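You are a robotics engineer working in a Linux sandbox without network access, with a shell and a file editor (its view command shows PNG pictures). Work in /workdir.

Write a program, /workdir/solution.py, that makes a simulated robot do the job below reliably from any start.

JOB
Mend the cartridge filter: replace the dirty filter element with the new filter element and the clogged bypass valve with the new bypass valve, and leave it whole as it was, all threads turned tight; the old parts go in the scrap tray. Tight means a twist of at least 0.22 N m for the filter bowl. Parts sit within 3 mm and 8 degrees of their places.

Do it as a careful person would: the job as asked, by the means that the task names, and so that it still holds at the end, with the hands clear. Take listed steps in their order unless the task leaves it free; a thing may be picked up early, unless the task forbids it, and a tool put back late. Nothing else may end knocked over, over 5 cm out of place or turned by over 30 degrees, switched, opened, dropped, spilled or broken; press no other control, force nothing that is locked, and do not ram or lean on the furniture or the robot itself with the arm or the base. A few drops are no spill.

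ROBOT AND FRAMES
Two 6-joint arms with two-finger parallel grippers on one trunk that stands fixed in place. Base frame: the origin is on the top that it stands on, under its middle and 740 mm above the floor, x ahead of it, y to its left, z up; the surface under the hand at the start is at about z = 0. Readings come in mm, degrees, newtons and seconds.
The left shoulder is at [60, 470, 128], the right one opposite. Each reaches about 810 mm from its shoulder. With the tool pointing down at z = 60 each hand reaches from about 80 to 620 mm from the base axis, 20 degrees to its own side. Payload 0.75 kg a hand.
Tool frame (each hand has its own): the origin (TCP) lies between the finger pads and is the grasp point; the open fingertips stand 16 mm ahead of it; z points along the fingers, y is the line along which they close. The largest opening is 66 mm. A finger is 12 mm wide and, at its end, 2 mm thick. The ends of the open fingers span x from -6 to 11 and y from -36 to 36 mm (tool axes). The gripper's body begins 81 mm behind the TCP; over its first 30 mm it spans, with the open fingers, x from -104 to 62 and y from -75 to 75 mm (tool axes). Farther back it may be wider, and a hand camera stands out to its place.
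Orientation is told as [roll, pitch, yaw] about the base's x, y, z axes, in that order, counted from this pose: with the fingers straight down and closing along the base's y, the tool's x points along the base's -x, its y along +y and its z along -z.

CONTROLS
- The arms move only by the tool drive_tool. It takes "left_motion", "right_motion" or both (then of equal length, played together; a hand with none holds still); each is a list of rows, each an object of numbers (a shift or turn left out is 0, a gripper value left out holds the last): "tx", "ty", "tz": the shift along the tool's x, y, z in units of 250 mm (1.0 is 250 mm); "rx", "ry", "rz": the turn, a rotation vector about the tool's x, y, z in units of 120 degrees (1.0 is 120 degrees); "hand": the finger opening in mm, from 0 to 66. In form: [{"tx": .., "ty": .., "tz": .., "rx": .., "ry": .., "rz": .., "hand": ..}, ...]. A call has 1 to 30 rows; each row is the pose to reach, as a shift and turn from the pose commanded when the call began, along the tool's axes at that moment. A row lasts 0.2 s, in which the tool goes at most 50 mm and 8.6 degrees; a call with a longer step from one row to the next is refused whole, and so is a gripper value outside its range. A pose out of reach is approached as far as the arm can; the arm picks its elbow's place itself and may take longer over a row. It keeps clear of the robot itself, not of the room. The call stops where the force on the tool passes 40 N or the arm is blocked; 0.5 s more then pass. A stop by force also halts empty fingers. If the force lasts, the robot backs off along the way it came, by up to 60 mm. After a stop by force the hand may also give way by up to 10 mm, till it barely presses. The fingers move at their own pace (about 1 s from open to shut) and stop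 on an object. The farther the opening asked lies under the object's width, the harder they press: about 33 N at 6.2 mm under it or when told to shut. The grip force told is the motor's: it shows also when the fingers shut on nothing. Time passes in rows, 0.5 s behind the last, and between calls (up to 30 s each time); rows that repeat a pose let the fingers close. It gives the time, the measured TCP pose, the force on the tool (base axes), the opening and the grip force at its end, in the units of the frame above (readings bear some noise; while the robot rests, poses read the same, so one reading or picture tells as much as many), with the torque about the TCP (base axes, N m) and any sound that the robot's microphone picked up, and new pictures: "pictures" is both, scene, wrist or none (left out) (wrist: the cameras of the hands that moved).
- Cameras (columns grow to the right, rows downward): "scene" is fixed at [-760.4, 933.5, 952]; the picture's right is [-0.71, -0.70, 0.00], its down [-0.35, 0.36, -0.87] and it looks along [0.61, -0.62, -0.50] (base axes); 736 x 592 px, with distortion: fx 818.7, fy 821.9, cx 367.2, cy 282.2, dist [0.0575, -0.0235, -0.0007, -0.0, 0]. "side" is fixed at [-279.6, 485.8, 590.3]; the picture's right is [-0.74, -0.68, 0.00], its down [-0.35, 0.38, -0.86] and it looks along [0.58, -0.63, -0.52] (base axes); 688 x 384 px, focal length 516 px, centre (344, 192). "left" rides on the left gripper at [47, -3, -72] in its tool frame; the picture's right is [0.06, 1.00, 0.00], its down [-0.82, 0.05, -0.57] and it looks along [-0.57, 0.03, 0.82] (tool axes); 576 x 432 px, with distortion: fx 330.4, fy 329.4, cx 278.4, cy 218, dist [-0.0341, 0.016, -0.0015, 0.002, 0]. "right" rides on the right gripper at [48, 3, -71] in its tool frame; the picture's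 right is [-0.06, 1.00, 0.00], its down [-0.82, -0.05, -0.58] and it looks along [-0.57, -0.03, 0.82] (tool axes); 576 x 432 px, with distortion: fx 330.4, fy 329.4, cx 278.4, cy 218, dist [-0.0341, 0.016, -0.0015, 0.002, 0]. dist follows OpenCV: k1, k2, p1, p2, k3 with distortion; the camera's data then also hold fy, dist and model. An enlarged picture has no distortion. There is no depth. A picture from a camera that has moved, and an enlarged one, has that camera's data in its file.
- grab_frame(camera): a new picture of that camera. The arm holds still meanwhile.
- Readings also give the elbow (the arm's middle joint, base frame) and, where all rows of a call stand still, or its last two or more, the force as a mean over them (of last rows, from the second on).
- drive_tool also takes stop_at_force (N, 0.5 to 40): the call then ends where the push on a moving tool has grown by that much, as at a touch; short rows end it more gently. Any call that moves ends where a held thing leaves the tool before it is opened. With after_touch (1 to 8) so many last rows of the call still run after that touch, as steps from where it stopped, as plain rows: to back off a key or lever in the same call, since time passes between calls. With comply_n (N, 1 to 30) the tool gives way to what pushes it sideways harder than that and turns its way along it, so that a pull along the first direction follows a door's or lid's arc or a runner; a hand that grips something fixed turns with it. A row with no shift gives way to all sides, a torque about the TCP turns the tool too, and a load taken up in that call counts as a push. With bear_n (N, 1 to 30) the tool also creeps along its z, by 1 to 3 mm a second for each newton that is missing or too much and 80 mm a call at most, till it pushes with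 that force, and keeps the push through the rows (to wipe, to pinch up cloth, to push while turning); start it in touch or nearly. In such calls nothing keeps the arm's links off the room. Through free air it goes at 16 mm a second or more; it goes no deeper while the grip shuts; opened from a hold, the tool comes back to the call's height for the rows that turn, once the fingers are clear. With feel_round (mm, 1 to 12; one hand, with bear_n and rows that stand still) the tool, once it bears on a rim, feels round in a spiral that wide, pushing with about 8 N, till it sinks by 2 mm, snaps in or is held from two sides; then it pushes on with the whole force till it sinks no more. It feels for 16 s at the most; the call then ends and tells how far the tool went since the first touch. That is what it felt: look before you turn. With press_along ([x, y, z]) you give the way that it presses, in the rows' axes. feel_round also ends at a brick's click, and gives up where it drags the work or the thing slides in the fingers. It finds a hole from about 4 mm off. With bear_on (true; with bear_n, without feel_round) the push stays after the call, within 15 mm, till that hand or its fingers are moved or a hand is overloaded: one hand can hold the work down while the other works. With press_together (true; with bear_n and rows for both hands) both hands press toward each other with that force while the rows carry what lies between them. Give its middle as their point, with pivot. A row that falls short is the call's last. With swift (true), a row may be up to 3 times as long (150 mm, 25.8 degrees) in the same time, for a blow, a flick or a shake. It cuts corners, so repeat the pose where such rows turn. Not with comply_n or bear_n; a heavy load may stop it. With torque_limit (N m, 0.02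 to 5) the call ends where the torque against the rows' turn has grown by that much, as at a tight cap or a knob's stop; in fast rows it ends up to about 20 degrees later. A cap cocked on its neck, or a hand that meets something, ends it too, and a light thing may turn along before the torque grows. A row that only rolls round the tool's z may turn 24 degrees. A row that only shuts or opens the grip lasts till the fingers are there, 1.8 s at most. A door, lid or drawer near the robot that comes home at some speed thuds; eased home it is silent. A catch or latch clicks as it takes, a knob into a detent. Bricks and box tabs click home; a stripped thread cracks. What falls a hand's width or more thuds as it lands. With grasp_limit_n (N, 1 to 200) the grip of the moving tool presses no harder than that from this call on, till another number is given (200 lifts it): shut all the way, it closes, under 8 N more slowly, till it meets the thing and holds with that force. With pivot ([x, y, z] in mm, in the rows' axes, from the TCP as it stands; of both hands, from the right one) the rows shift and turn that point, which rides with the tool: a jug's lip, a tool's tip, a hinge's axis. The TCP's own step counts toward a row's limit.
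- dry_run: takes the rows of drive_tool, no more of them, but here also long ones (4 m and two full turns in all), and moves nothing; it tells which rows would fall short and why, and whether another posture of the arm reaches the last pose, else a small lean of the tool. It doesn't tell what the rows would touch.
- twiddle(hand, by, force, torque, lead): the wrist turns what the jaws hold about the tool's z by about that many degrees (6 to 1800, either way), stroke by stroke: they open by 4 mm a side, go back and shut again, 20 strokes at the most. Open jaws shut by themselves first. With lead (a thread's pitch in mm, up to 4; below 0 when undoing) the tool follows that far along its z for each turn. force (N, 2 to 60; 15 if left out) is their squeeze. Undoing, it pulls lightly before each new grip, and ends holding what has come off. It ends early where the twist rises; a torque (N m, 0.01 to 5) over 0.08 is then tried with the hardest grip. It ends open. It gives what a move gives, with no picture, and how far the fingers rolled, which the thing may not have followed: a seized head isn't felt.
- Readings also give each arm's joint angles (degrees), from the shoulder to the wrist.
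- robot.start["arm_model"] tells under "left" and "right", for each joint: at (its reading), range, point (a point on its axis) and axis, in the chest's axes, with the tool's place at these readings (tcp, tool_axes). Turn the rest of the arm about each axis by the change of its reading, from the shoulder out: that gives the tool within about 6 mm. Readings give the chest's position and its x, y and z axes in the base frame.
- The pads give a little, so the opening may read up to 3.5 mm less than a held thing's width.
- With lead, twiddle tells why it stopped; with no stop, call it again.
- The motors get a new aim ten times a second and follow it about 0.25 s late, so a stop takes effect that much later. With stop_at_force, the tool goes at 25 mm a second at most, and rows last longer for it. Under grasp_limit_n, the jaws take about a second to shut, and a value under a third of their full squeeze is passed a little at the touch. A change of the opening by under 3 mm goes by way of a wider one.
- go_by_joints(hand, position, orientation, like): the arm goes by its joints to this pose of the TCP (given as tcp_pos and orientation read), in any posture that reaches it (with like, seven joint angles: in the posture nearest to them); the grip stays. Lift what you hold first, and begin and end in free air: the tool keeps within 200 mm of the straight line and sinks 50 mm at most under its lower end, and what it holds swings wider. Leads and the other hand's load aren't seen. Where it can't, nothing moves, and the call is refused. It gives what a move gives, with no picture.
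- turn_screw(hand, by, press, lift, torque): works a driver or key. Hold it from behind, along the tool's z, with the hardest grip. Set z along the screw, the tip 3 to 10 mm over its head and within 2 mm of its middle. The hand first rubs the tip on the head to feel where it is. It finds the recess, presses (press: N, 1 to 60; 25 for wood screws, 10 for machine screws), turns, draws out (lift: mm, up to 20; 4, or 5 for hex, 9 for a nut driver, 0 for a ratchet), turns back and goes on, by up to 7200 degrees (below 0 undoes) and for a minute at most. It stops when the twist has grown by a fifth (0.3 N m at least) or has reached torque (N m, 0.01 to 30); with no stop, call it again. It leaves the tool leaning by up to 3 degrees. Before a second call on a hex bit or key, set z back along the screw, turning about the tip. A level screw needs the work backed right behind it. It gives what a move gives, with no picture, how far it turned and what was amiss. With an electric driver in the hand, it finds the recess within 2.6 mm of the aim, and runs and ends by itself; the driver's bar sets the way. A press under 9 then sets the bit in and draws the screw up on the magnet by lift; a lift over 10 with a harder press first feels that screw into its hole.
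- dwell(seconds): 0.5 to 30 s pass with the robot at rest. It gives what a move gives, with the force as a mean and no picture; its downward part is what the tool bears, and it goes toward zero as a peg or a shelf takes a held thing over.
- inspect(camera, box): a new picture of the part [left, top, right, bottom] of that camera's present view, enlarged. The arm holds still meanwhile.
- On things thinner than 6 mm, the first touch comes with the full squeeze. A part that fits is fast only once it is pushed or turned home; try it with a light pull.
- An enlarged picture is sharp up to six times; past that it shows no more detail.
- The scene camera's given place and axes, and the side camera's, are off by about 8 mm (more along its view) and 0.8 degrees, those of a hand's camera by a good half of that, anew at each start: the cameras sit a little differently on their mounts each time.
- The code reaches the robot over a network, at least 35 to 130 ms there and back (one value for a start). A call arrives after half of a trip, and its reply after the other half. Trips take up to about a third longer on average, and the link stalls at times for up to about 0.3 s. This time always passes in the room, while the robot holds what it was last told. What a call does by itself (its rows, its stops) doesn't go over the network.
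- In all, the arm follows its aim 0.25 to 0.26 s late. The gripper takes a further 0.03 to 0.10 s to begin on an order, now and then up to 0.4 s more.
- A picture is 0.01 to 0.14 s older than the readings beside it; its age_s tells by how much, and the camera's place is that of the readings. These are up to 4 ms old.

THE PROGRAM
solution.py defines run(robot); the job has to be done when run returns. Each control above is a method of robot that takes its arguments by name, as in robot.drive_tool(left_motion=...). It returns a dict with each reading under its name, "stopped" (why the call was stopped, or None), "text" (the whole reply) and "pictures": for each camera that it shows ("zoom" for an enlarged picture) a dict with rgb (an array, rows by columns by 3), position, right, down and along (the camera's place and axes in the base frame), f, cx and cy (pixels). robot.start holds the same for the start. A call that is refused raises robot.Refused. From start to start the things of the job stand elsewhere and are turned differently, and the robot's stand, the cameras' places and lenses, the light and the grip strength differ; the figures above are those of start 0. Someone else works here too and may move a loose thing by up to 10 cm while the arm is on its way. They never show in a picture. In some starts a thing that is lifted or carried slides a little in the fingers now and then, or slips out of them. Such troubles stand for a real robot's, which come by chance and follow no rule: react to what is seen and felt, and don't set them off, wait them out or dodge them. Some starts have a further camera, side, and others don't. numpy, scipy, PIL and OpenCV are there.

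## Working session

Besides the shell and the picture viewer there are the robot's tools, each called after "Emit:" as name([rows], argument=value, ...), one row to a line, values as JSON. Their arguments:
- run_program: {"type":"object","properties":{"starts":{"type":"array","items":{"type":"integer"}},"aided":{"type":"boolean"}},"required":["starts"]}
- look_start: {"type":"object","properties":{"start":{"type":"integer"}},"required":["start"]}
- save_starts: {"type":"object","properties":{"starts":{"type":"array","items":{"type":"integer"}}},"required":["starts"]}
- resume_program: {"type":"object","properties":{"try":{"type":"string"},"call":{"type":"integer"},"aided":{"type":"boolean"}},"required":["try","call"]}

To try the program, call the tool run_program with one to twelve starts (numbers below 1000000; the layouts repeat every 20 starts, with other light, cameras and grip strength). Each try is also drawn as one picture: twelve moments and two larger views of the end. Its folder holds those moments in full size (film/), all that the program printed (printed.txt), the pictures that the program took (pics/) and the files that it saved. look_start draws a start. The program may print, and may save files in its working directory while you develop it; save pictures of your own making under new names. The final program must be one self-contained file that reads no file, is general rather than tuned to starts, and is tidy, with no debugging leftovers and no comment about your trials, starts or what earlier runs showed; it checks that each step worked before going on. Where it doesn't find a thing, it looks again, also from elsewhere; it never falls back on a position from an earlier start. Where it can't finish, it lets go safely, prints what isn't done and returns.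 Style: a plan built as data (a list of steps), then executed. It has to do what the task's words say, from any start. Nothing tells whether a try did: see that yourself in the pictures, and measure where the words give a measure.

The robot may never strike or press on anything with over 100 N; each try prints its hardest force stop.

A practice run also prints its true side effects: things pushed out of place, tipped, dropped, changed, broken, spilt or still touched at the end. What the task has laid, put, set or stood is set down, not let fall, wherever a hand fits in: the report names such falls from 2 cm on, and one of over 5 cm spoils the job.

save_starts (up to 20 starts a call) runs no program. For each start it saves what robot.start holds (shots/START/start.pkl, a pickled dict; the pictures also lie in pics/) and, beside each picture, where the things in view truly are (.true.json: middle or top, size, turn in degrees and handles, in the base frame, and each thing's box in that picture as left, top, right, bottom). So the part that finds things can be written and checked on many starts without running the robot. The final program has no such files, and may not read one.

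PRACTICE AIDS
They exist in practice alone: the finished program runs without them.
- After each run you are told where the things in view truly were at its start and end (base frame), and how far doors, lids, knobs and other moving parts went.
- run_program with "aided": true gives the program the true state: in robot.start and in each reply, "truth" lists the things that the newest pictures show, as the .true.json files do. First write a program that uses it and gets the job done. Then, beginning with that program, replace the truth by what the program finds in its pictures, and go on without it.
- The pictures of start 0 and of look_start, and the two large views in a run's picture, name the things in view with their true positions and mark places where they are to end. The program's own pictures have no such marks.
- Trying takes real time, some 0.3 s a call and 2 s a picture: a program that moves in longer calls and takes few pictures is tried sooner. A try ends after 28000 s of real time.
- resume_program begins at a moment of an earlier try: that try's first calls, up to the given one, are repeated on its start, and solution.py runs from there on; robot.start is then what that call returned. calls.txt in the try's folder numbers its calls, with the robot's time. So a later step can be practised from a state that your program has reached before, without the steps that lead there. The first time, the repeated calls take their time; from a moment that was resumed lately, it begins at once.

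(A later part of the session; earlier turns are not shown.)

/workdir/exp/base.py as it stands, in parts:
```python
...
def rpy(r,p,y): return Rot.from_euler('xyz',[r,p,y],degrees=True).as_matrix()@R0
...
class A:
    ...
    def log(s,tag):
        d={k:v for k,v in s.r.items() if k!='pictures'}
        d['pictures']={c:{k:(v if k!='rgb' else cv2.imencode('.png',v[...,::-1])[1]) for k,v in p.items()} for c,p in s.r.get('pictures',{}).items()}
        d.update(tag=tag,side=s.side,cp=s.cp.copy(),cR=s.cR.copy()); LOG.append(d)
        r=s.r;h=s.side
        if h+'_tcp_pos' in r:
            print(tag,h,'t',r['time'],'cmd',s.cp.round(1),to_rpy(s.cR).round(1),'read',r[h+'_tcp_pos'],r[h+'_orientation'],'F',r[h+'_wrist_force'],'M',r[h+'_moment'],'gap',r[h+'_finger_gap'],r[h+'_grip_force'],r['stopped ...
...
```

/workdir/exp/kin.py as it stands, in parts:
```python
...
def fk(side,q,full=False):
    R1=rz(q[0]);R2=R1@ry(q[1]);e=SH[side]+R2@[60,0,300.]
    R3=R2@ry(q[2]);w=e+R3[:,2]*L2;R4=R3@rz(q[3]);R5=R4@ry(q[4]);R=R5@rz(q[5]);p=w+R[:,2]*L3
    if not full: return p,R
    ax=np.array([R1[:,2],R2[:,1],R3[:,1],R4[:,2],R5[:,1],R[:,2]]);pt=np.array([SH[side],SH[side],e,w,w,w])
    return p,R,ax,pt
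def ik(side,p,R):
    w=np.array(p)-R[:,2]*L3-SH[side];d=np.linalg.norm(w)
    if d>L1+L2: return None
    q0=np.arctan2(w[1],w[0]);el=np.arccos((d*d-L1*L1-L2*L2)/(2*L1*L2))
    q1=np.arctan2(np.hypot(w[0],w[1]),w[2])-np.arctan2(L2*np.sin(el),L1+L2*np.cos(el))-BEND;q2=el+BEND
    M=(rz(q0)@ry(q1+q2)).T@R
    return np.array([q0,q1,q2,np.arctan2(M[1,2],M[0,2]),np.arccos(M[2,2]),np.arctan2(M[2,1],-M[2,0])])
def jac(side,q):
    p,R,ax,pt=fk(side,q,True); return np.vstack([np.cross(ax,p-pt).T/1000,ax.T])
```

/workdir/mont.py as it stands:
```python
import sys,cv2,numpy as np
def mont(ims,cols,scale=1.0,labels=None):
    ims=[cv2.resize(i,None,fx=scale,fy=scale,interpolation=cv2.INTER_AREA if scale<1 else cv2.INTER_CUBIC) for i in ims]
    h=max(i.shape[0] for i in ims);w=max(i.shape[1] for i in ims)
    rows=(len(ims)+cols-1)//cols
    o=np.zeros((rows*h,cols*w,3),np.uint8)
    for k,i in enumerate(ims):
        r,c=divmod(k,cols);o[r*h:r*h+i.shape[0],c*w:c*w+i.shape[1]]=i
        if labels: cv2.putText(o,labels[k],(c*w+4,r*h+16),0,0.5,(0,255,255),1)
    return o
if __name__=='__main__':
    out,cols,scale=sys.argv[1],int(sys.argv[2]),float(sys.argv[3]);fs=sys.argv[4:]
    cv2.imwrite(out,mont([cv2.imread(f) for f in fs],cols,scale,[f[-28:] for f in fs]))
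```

View /workdir/v/a.jpg

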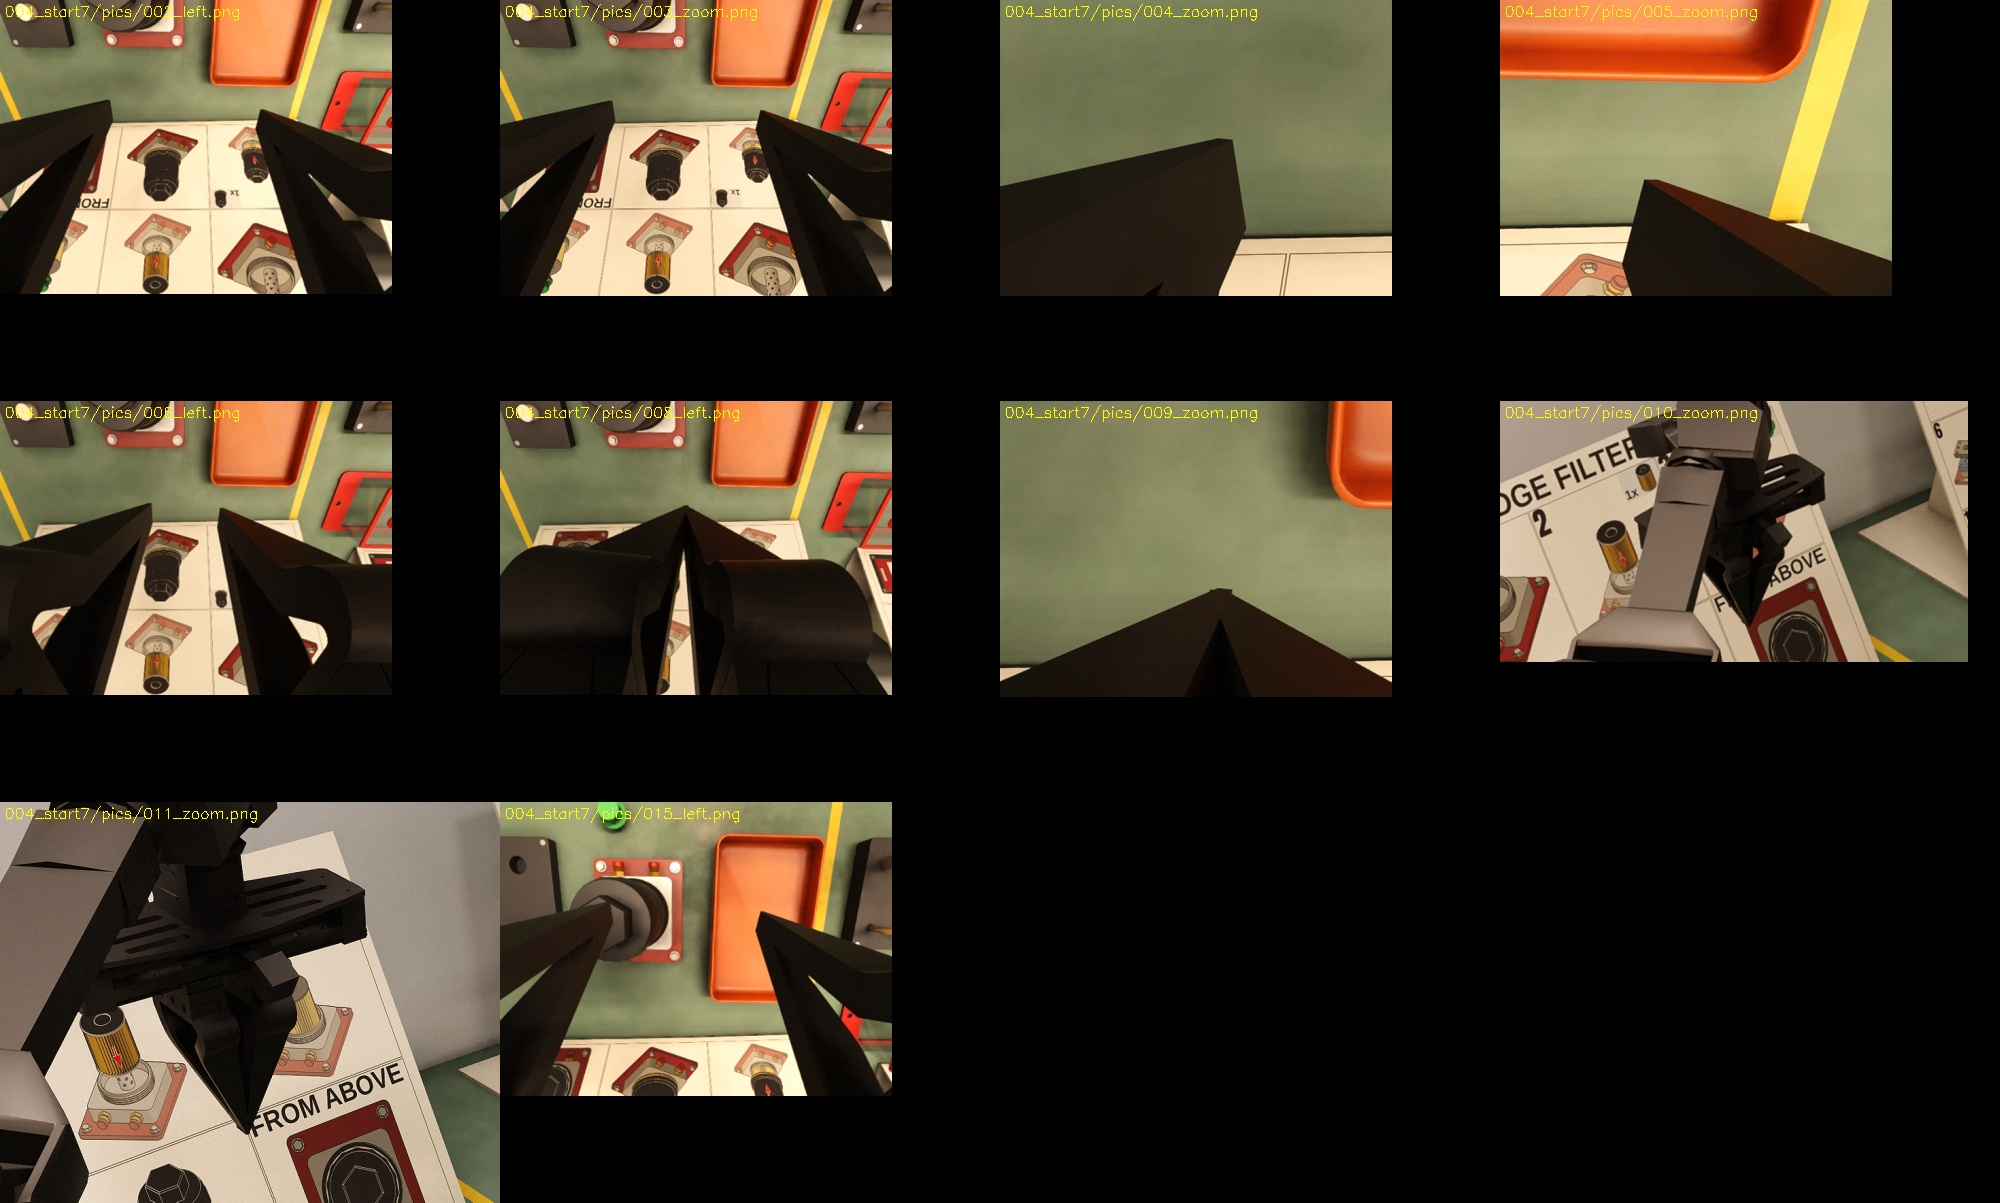

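```bash
cd /workdir; cat > exp/a2.py <<'E'
exec(open('exp/base.py').read());exec(open('exp/kin.py').read())
np.set_printoptions(precision=2,suppress=True,linewidth=200,floatmode='fixed',sign=' ')
L=pickle.load(open(f'runs/005_start7/log.pkl','rb'))
E=[]
for d in L:
    h='left'
    q=np.radians(np.delete(d[h+'_joint angles'],2)*[-1,1,1,-1,1,-1]); p,R=fk(h,q); E.append(np.r_[p-d[h+'_tcp_pos'],Rot.from_matrix(R@rpy(*d[h+'_orientation']).T).as_rotvec(degrees=True)])
    t=[l for l in d['text'].split('\n') if not l.startswith(('left_','right_','time','chest','left joints','right joints'))]
    if t: print(t)
print(np.mean(E,0),np.std(E,0))
L=pickle.load(open(f'runs/004_start7/log.pkl','rb'))
q0=None
for d in L:
    if d['tag']!='fine': continue
    q=ik(h,d[h+'_tcp_pos'],rpy(*d[h+'_orientation'])); qc=ik(h,d['cp'],d['cR'])
    qr=np.radians(np.delete(d[h+'_joint angles'],2)*[-1,1,1,-1,1,-1])
    if q0 is None: q0=qc
    J=jac(h,q)
    print(np.degrees(qc-q0)[[0,1,2,4]],np.degrees(qr-q0)[[0,1,2,4]],(-J[:3].T@d[h+'_wrist_force'])[[0,1,2,4]],(-J[3:].T@d[h+'_moment'])[3:])
E
python3 exp/a2.py
```

```text
['left hand out of reach, approached as far as the arm can: row 7 (row 7: joint 5 at its end (1 is at the shoulder); short by 7.0 mm and 8.0 degrees)']
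['left hand out of reach, approached as far as the arm can: row 14 (row 14: joint 6 at its end (1 is at the shoulder); short by 2.0 mm and 6.0 degrees)']
['left hand out of reach, approached as far as the arm can: row 4 (row 4: joint 5 at its end (1 is at the shoulder); short by 4.0 mm and 8.0 degrees)']
['left hand out of reach, approached as far as the arm can: row 11 (row 11: joint 6 at its end (1 is at the shoulder); short by 9.0 mm and 7.0 degrees)']
['left hand out of reach, approached as far as the arm can: row 2 (row 2: joint 5 at its end (1 is at the shoulder); short by 28.0 mm and 8.0 degrees)']
[ 0.13 -0.35 -0.14 -0.01  0.02 -0.04] [ 0.31  0.17  0.28  0.07  0.05  0.05]
[ 0.00  0.00  0.00  0.00] [-0.28  1.04 -0.04 -0.03] [-0.58  0.13  1.67  1.44] [-0.04 -0.15  0.03]
[ 0.09  0.17 -0.28  0.13] [-0.18  1.04 -0.34  0.07] [ 0.16 -1.13 -1.04 -0.26] [-0.03  0.07  0.03]
[ 0.17  0.34 -0.57  0.26] [-0.08  1.04 -0.64  0.17] [ 0.30 -1.22 -1.36 -0.50] [-0.05  0.15  0.00]
[ 0.26  0.52 -0.85  0.40] [ 0.02  1.04 -0.74  0.27] [ 0.16 -1.05 -0.82 -0.10] [-0.00  0.13  0.01]
[ 0.35  0.69 -1.14  0.53] [ 0.12  1.04 -1.14  0.37] [ 0.19 -1.05 -1.22 -0.48] [-0.06  0.14  0.02]
[ 0.43  0.87 -1.43  0.66] [ 0.12  1.04 -1.14  0.37] [ 0.49 -0.22 -0.40 -0.22] [-0.04  0.00  0.01]
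[ 0.52  1.04 -1.73  0.80] [ 0.22  1.04 -1.24  0.37] [ 0.28 -0.67 -1.72 -1.19] [-0.03  0.17 -0.01]
[ 0.61  1.22 -2.03  0.94] [ 0.32  1.04 -1.64  0.57] [ 0.74 -0.96 -2.17 -1.42] [-0.02  0.20  0.00]
[ 0.52  1.04 -1.73  0.80] [ 0.32  1.04 -1.84  0.67] [ 0.46 -0.56 -1.90 -1.42] [-0.04  0.16  0.01]
[ 0.43  0.87 -1.43  0.66] [ 0.32  1.04 -1.84  0.67] [ 0.21 -0.42 -1.33 -0.99] [-0.07  0.11  0.05]
[ 0.35  0.69 -1.14  0.53] [ 0.32  1.04 -1.84  0.67] [-0.36  0.19  0.21  0.07] [-0.06 -0.03  0.01]
[ 0.26  0.52 -0.85  0.40] [ 0.32  1.04 -1.64  0.67] [-0.36  0.68  1.39  0.87] [-0.06 -0.17  0.01]
[ 0.17  0.34 -0.57  0.26] [ 0.32  1.04 -1.44  0.67] [-0.19  0.72  1.45  0.91] [-0.02 -0.17  0.00]
[ 0.09  0.17 -0.28  0.13] [ 0.22  1.04 -1.14  0.47] [-0.56  0.63  1.68  1.16] [-0.07 -0.20  0.01]
[ 0.00  0.00  0.00  0.00] [ 0.12  1.04 -0.84  0.37] [-0.29  0.24  1.84  1.55] [-0.06 -0.18  0.03]
[-0.09 -0.17  0.28 -0.13] [ 0.02  1.04 -0.44  0.07] [-0.31  0.72  2.22  1.60] [-0.06 -0.17  0.04]
[-0.01 -0.36  0.60 -0.23] [ 0.02  0.94 -0.04 -0.03] [-0.25 -0.09  2.09  1.98] [-0.04 -0.20 -0.01]
[ 0.07 -0.56  0.92 -0.33] [ 0.02  0.84  0.46 -0.23] [-0.56  0.29  2.45  2.06] [-0.04 -0.17  0.00]
[ 0.14 -0.75  1.23 -0.43] [ 0.02  0.84  0.46 -0.23] [-0.67  0.16  2.35  2.04] [-0.03 -0.17  0.03]
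[ 0.22 -0.94  1.54 -0.52] [ 0.02  0.54  0.86 -0.23] [-0.12  0.39  2.28  1.84] [ 0.00 -0.20  0.01]
[ 0.30 -1.13  1.85 -0.62] [ 0.02  0.54  0.86 -0.23] [-0.49  0.60  2.31  1.73] [ 0.00 -0.19  0.01]
[ 0.37 -1.32  2.16 -0.71] [ 0.12  0.14  1.46 -0.53] [-0.30 -0.18  2.07  1.98] [ 0.03 -0.18 -0.01]
[ 0.45 -1.51  2.47 -0.81] [ 0.22  0.04  1.86 -0.73] [-0.41  0.18  2.32  1.98] [ 0.03 -0.16 -0.01]
[ 0.53 -1.69  2.77 -0.90] [ 0.22 -0.16  2.06 -0.73] [-0.35  0.44  2.33  1.82] [ 0.02 -0.14  0.00]
[ 0.45 -1.51  2.47 -0.81] [ 0.32 -0.26  2.36 -0.83] [-0.13 -0.72  0.35  0.75] [ 0.04  0.01  0.03]
[ 0.37 -1.32  2.16 -0.71] [ 0.32 -0.26  2.06 -0.83] [ 0.09 -1.37 -1.09 -0.14] [ 0.03  0.12 -0.00]
[ 0.30 -1.13  1.85 -0.62] [ 0.32 -0.26  1.56 -0.53] [ 0.32 -1.03 -1.11 -0.36] [ 0.01  0.17 -0.01]
[ 0.22 -0.94  1.54 -0.52] [ 0.32 -0.26  1.06 -0.23] [ 0.00 -0.91 -1.53 -0.83] [-0.08  0.17  0.03]
[ 0.14 -0.75  1.23 -0.43] [ 0.32 -0.26  0.76 -0.13] [ 0.04 -0.82 -1.73 -1.08] [-0.02  0.14 -0.00]
[ 0.07 -0.56  0.92 -0.33] [ 0.32 -0.26  0.46 -0.13] [ 0.35 -0.12 -1.65 -1.43] [-0.06  0.09  0.03]
[-0.01 -0.36  0.60 -0.23] [ 0.22 -0.26  0.26 -0.03] [ 0.46 -0.65 -1.96 -1.39] [-0.06  0.14  0.05]
[-0.09 -0.17  0.28 -0.13] [ 0.22 -0.16  0.26 -0.03] [-0.05 -0.62 -2.03 -1.49] [-0.08  0.10 -0.02]
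[-0.09 -0.15  0.06  0.07] [ 0.12  0.14 -0.54  0.27] [ 0.46 -0.86 -2.21 -1.50] [-0.07  0.17  0.03]
[-0.09 -0.13 -0.17  0.27] [ 0.12  0.14 -0.64  0.37] [ 0.59 -0.40 -1.48 -1.10] [-0.09  0.20 -0.01]
[-0.09 -0.11 -0.40  0.46] [ 0.12  0.14 -0.64  0.57] [-0.08 -0.77 -1.76 -1.16] [-0.06  0.17  0.06]
[-0.09 -0.08 -0.63  0.66] [ 0.12  0.14 -0.74  0.57] [ 0.19 -0.75 -1.31 -0.74] [-0.08  0.14  0.04]
[-0.09 -0.06 -0.86  0.86] [ 0.12  0.14 -0.94  0.87] [ 0.32 -0.65 -1.74 -1.20] [-0.05  0.17  0.03]
[-0.09 -0.03 -1.10  1.06] [ 0.02  0.14 -1.24  1.17] [ 0.33 -0.78 -1.80 -1.19] [-0.06  0.16  0.03]
[-0.09 -0.01 -1.33  1.26] [ 0.02  0.24 -1.24  1.17] [ 0.21 -0.71 -1.72 -1.16] [-0.06  0.19  0.02]
[-0.09  0.02 -1.57  1.47] [ 0.02  0.24 -2.04  1.57] [ 0.34 -0.87 -2.12 -1.44] [-0.08  0.14  0.04]
[-0.09 -0.01 -1.33  1.26] [ 0.02  0.24 -2.04  1.67] [ 0.09 -0.07 -0.97 -0.87] [-0.06  0.02  0.02]
[-0.09 -0.03 -1.10  1.06] [ 0.02  0.24 -2.04  1.57] [-0.17  0.82  0.89  0.32] [-0.04 -0.21  0.00]
[-0.09 -0.06 -0.86  0.86] [ 0.02  0.24 -2.04  1.47] [ 0.09  0.51  0.69  0.34] [-0.07 -0.19  0.02]
[-0.09 -0.08 -0.63  0.66] [ 0.02  0.24 -1.84  1.27] [-0.23  0.84  0.73  0.15] [-0.02 -0.16 -0.02]
[-0.09 -0.11 -0.40  0.46] [ 0.02  0.24 -1.24  0.97] [ 0.00  1.21  1.39  0.55] [-0.01 -0.19  0.03]
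[-0.09 -0.13 -0.17  0.27] [ 0.02  0.24 -1.14  0.87] [-0.01  1.01  0.99  0.30] [ 0.04 -0.18  0.01]
[-0.09 -0.15  0.06  0.07] [ 0.02  0.24 -0.94  0.67] [-0.10  1.11  1.28  0.50] [ 0.00 -0.19  0.00]
[-0.09 -0.17  0.28 -0.13] [ 0.02  0.24 -0.74  0.47] [-0.16  0.79  0.99  0.43] [-0.01 -0.17 -0.01]
```

```bash
cd /workdir; python3 mont.py v/a.jpg 4 0.8 $(for s in 7 2 8 16; do ls runs/005_start$s/pics/*_left.png | sed -n '3p'; done)  $(for s in 7 2 8 16; do ls runs/005_start$s/pics/*_right.png | sed -n '6p'; done)
```

```text
(no output)
```

View /workdir/v/a.jpg

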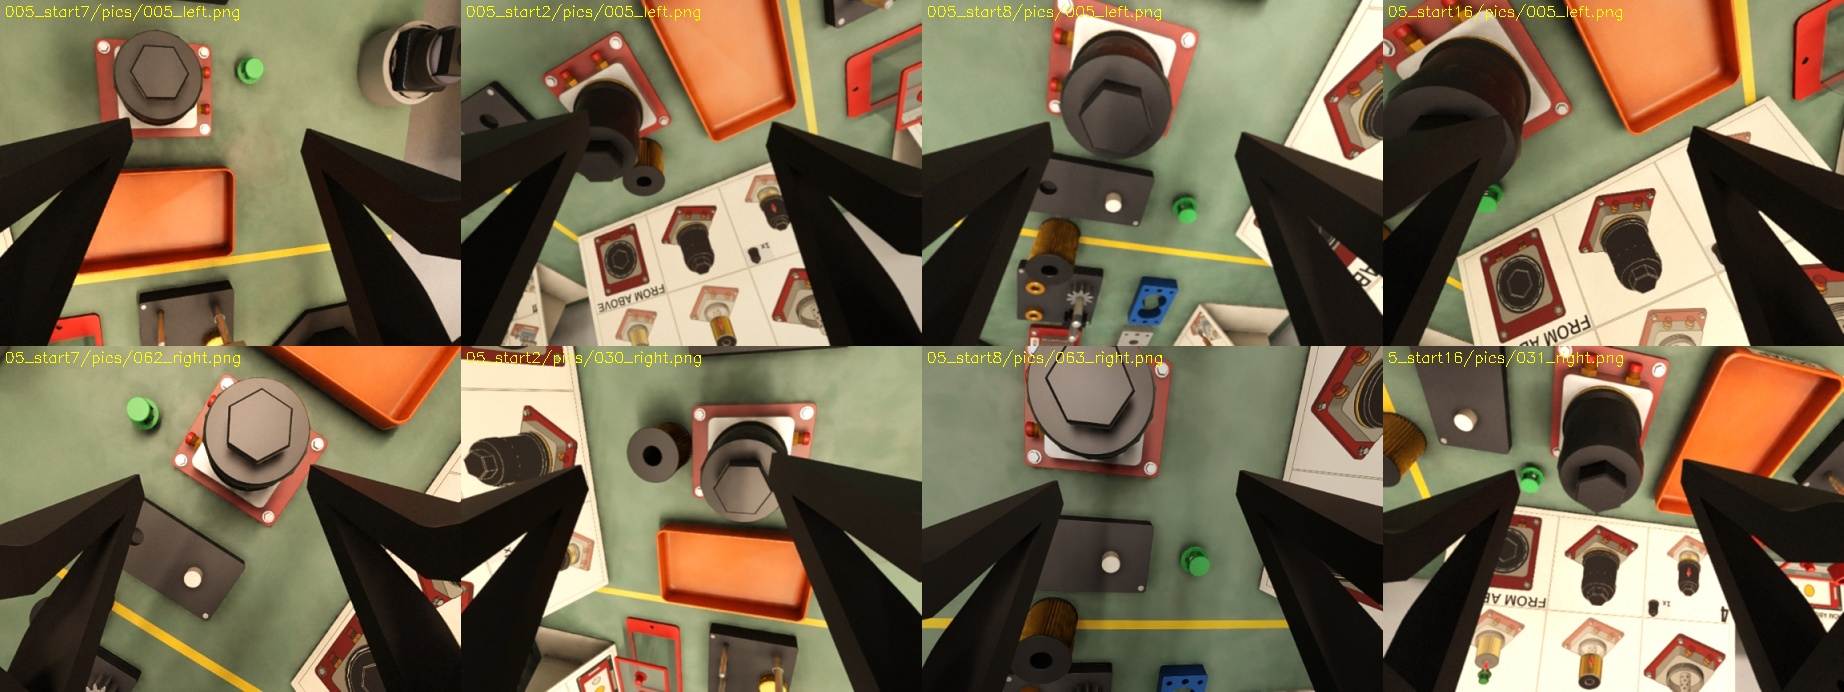

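```bash
cd /workdir; cat > exp/bp.py <<'E'
import json,numpy as np
def ray(f,u,v):
    c=json.load(open(f)); d=np.array(c['along'])+(u-c['cx'])/c['f']*np.array(c['right'])+(v-c['cy'])/c['f']*np.array(c['down'])
    return np.array(c['position']),d
def bp(f,u,v,z):
    o,d=ray(f,u,v); return o+d*(z-o[2])/d[2]
if __name__=='__main__':
  f='runs/002_start8/pics/006_zoom.json'
  m=lambda x,y:((x-662)/.9,(y-530)/.9)
  o=bp(f,*m(945,627),130);print(o); o[2]=0
  for n,x,y,z in [('washer',787,885,7),('washer',927,1021,7),('washer',1169,871,7),('platecorner',760,890,6),('pc',928,1047,6),('pc',1198,873,6),('pcbot',928,1056,0),('block',821,836,26),('block',952,956,26),('block',1130,843,26),('blockbot',952,993,6),('hex',892,612,130),('hex',938,590,130),('hex',992,602,130),('hex',1000,640,130),('hex',949,668,130),('hex',894,651,130),('port',815,908,16),('port',880,970,16)]:
    print(n,(bp(f,*m(x,y),z)-o).round(1))
  f='runs/002_start8/pics/008_zoom.json'
  m=lambda x,y:((x)/.9,(y-1060)/.9)
  for n,x,y,z in [('screw',96,1334,17),('screw',525,1238,17),('hole',213,1354,16),('holeL',183,1354,16),('peg',386,1211,30),('pegL',360,1213,30),('pegbot',386,1236,16),('c',76,1336,16),('c',215,1470,16),('c',546,1241,16),('c',404,1121,16),('cb',215,1498,0)]:
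    print(n,(bp(f,*m(x,y),z)-o).round(1))
E
python3 exp/bp.py; python3 - <<'E'
import cv2,numpy as np
a=cv2.imread('/workdir/runs/005_start7/pics/062_right.png')[30:230,200:420]
b=cv2.imread('/workdir/runs/005_start16/pics/031_right.png')[0:200,60:280]
cv2.imwrite('/workdir/v/a.png',cv2.resize(np.hstack([a,b]),None,fx=3,fy=3,interpolation=cv2.INTER_NEAREST))
E
```

```text
[271.5181791  171.57907903 130.        ]
washer [-53.9  44.    7. ]
washer [-53.7 -44.    7. ]
washer [ 54.7 -42.3   7. ]
platecorner [-62.2  49.3   6. ]
pc [-59.9 -53.4   6. ]
pc [ 62.6 -49.3   6. ]
pcbot [-59.7 -52.   -0. ]
block [-39.3  39.5  26. ]
block [-38.  -40.2  26. ]
block [ 42.2 -37.2  26. ]
blockbot [-39.  -38.2   6. ]
hex [ -9.1  18.3 130. ]
hex [  9.3  17.4 130. ]
hex [ 19.5  -0.  130. ]
hex [ 10.1 -17.7 130. ]
hex [-11.  -17.9 130. ]
hex [-19.9   1.3 130. ]
port [-56.6  19.6  16. ]
port [-56.2 -20.7  16. ]
screw [ -76.5 -106.6   17. ]
screw [  58.2 -169.    17. ]
hole [ -52.  -138.4   16. ]
holeL [ -59.5 -131.8   16. ]
peg [  23.3 -137.4   30. ]
pegL [  16.2 -132.2   30. ]
pegbot [  23.7 -136.2   16. ]
c [ -81.6 -102.1   16. ]
c [ -80.3 -176.9   16. ]
c [  63.3 -174.1   16. ]
c [ 62.6 -98.6  16. ]
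cb [ -80.5 -175.4    0. ]
```

View /workdir/v/a.png

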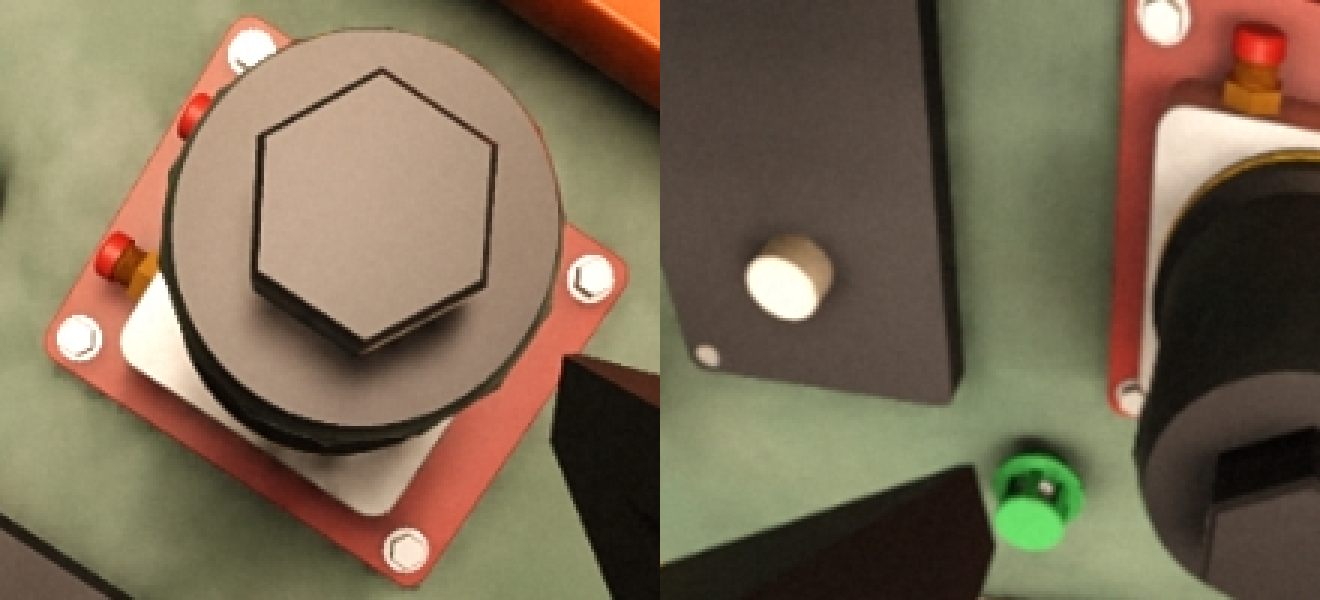

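```bash
cd /workdir; python3 - <<'E'
import cv2,numpy as np
g=lambda f:(255*(cv2.imread(f'/workdir/runs/004_start7/pics/{f}.png')/255.)**0.45).astype(np.uint8)
a=np.hstack([g('002_left'),g('006_left'),g('008_left')]); b=np.hstack([g('004_zoom'),g('005_zoom'),g('011_zoom')[90:522,60:636]])
cv2.imwrite('/workdir/v/a.jpg',np.vstack([a,b]))
E
```

```text
Traceback (most recent call last):
  File "<stdin>", line 3, in <module>
ValueError: all the input array dimensions except for the concatenation axis must match exactly, but along dimension 0, the array at index 0 has size 435 and the array at index 2 has size 432
```

View /workdir/v/a.jpg

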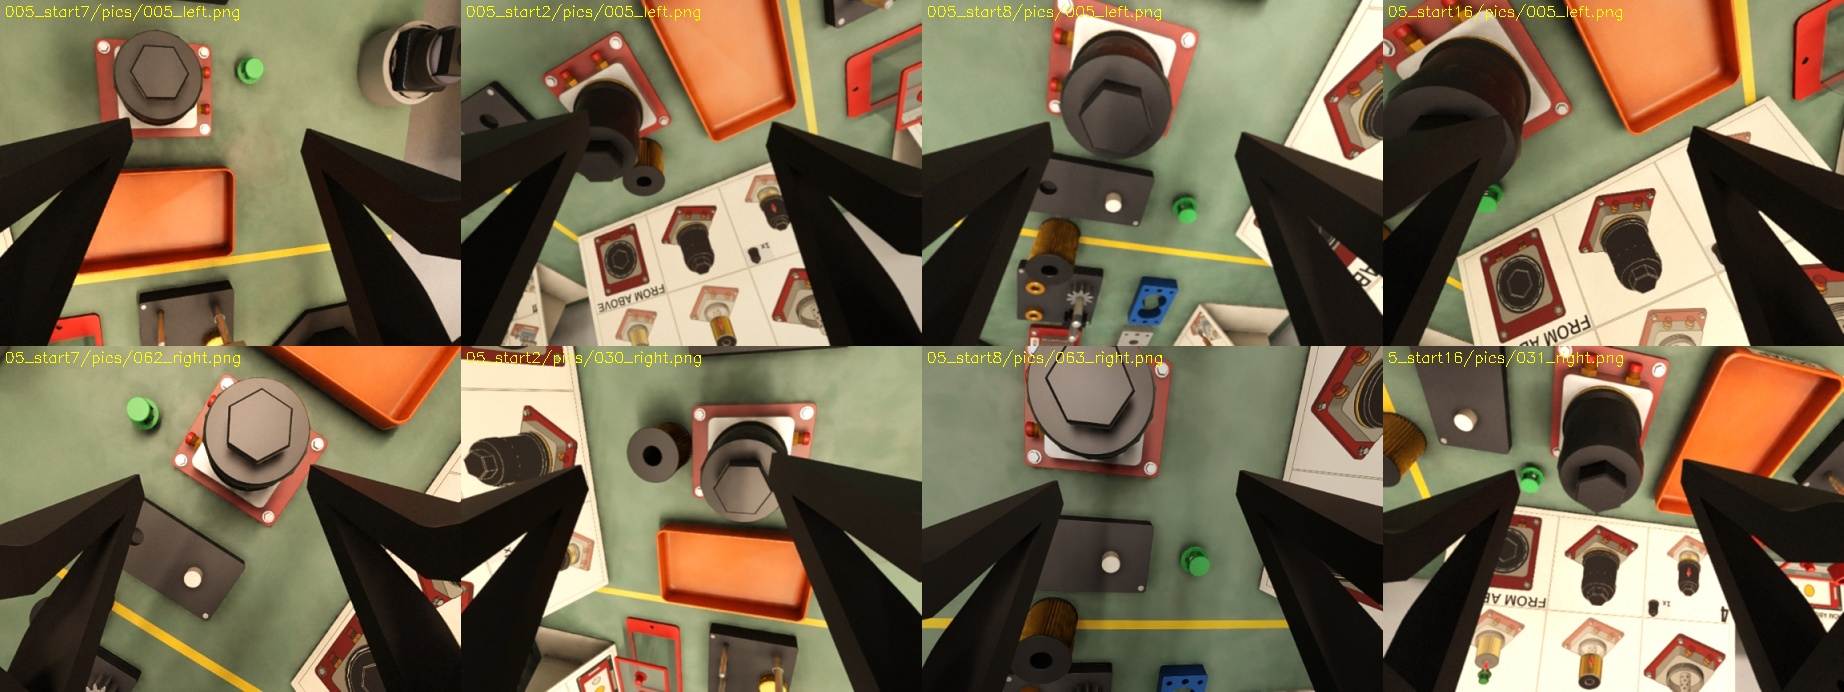

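```bash
cd /workdir; rm -f v/*; python3 - <<'E'
import cv2,numpy as np
g=lambda f:(255*(cv2.imread(f'/workdir/runs/004_start7/pics/{f}.png')/255.)**0.45).astype(np.uint8)
a=np.hstack([g('002_left'),g('006_left'),g('008_left')]); b=np.hstack([g('004_zoom')[:432],g('005_zoom')[:432],g('011_zoom')[90:522,60:636]])
cv2.imwrite('/workdir/v/a.jpg',np.vstack([a,b]))
E
```

```text
(no output)
```

View /workdir/v/a.jpg

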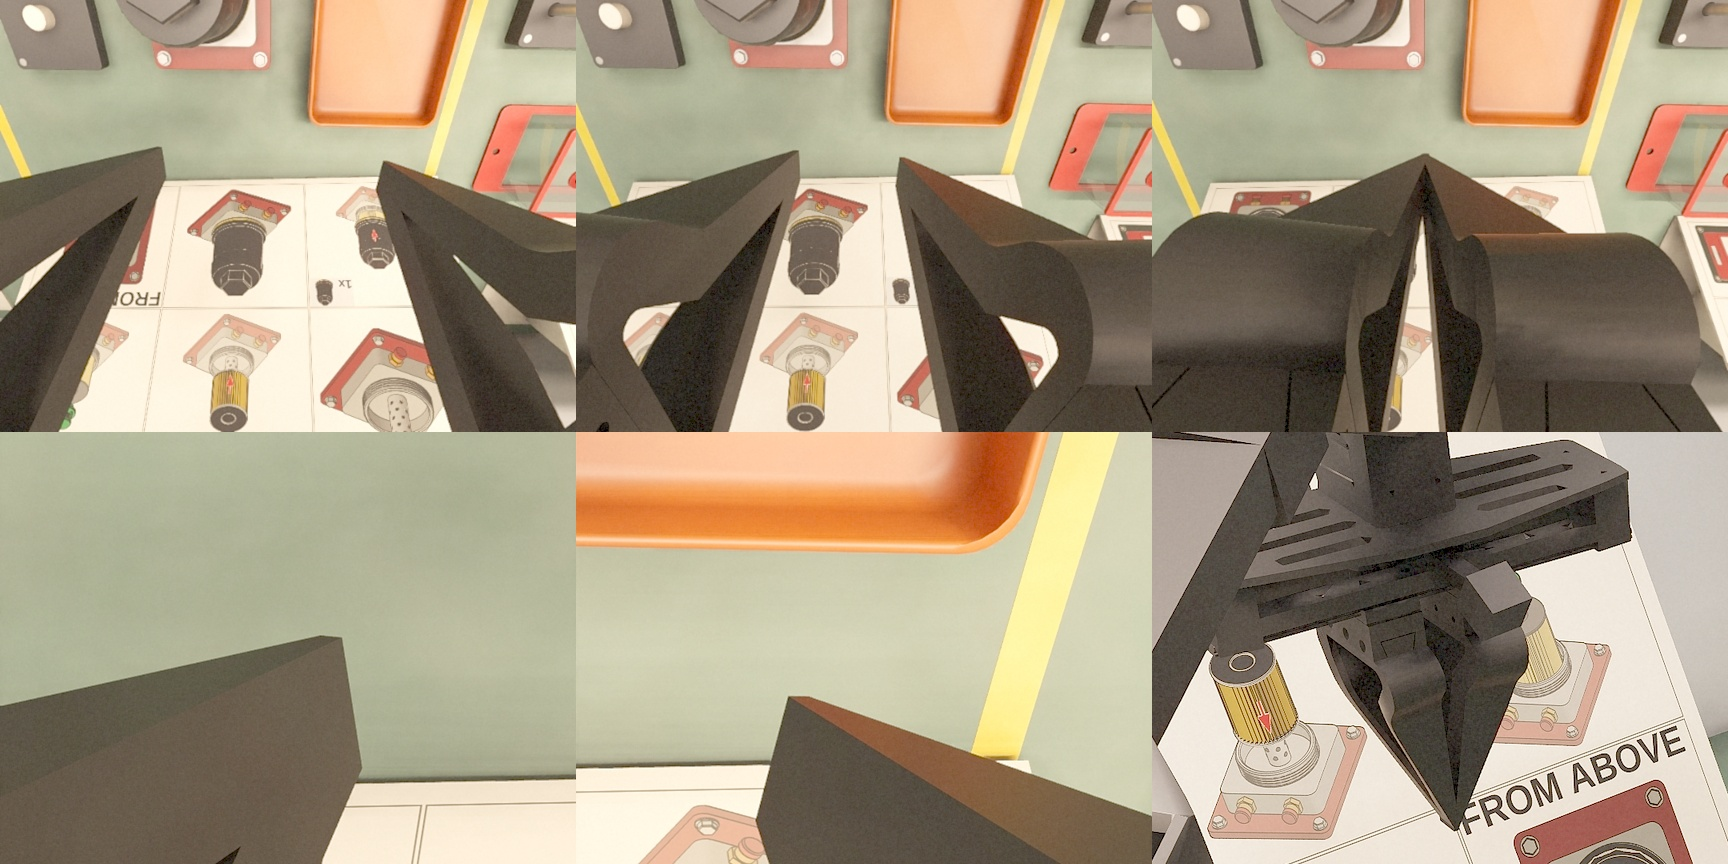

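```bash
cd /workdir; mkdir -p src; cat > exp/a3.py <<'E'
exec(open('exp/base.py').read())
import json
np.set_printoptions(precision=1,suppress=True,linewidth=200)
L=pickle.load(open('runs/004_start7/log.pkl','rb'))
d=L[2];c=d['pictures']['left'];R=rpy(*d['left_orientation']);o=R.T@(c['position']-d['left_tcp_pos']);C=R.T@np.c_[c['right'],c['down'],c['along']]
K=np.array([[c['f'],0,c['cx']],[0,c['fy'],c['cy']],[0,0,1]])
def ray(u,v): return C@np.r_[cv2.undistortPoints(np.array([[[u,v]]],float),K,c['dist'])[0,0],1]
def tri(obs):
    A=[];b=[]
    for (u,v),y in obs:
        r=ray(u,v);r/=np.linalg.norm(r);P=np.eye(3)-np.outer(r,r);A.append(P);b.append(P@(o-[0,y,0]))
    return np.linalg.lstsq(np.vstack(A),np.hstack(b),rcond=None)[0]
print(o)
print('A',tri([((161,147),-33),((222,151),-15)]),tri([((384,161),33),((324,157),15)]),tri([((161,147),-33),((384,161),33)]))
print('B',tri([((165,178),-33),((224,181),-15)]),tri([((377,189),33),((320,186),15)]),tri([((165,178),-33),((377,189),33)]))
print('notch',tri([((139,195),-33),((208,196),-15),((271,165),0)][:2]))
y0=tri([((161,147),-33),((384,161),33)])[1]
for u,v,y in((59,432,-34),(443,432,34),(162,432,-16),(343,432,16)):
    r=ray(u,v); print(o+r*(y+y0-o[1])/r[1])
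# outer edge as intersection of planes
def plane(a,b,y):
    n=np.cross(ray(*a),ray(*b));return n/np.linalg.norm(n)
for a,b in ((plane((158,147),(0,182),0),plane((272,154),(133,216),0)),(plane((388,161),(576,228),0),plane((277,154),(415,232),0))):
    t=np.cross(a,b);print(t/t[2]*-50)
E
python3 exp/a3.py
```

```text
[ 48.   -2.4 -72. ]
A [ 7.5 -1.8 19.1] [ 7.6 -1.6 18.2] [ 7.7 -1.6 18.4]
B [-1.5 -1.2 17. ] [-2.1 -1.6 18. ] [-2.  -1.6 17.9]
notch [ 2.  -3.2  1.5]
[-14.5 -35.6 -48.5]
[-18.3  32.4 -45.1]
[-10.7 -17.6 -49.4]
[-22.6  14.4 -43.8]
[ 11.4 -20.1 -50. ]
[ 10.5  21.2 -50. ]
```

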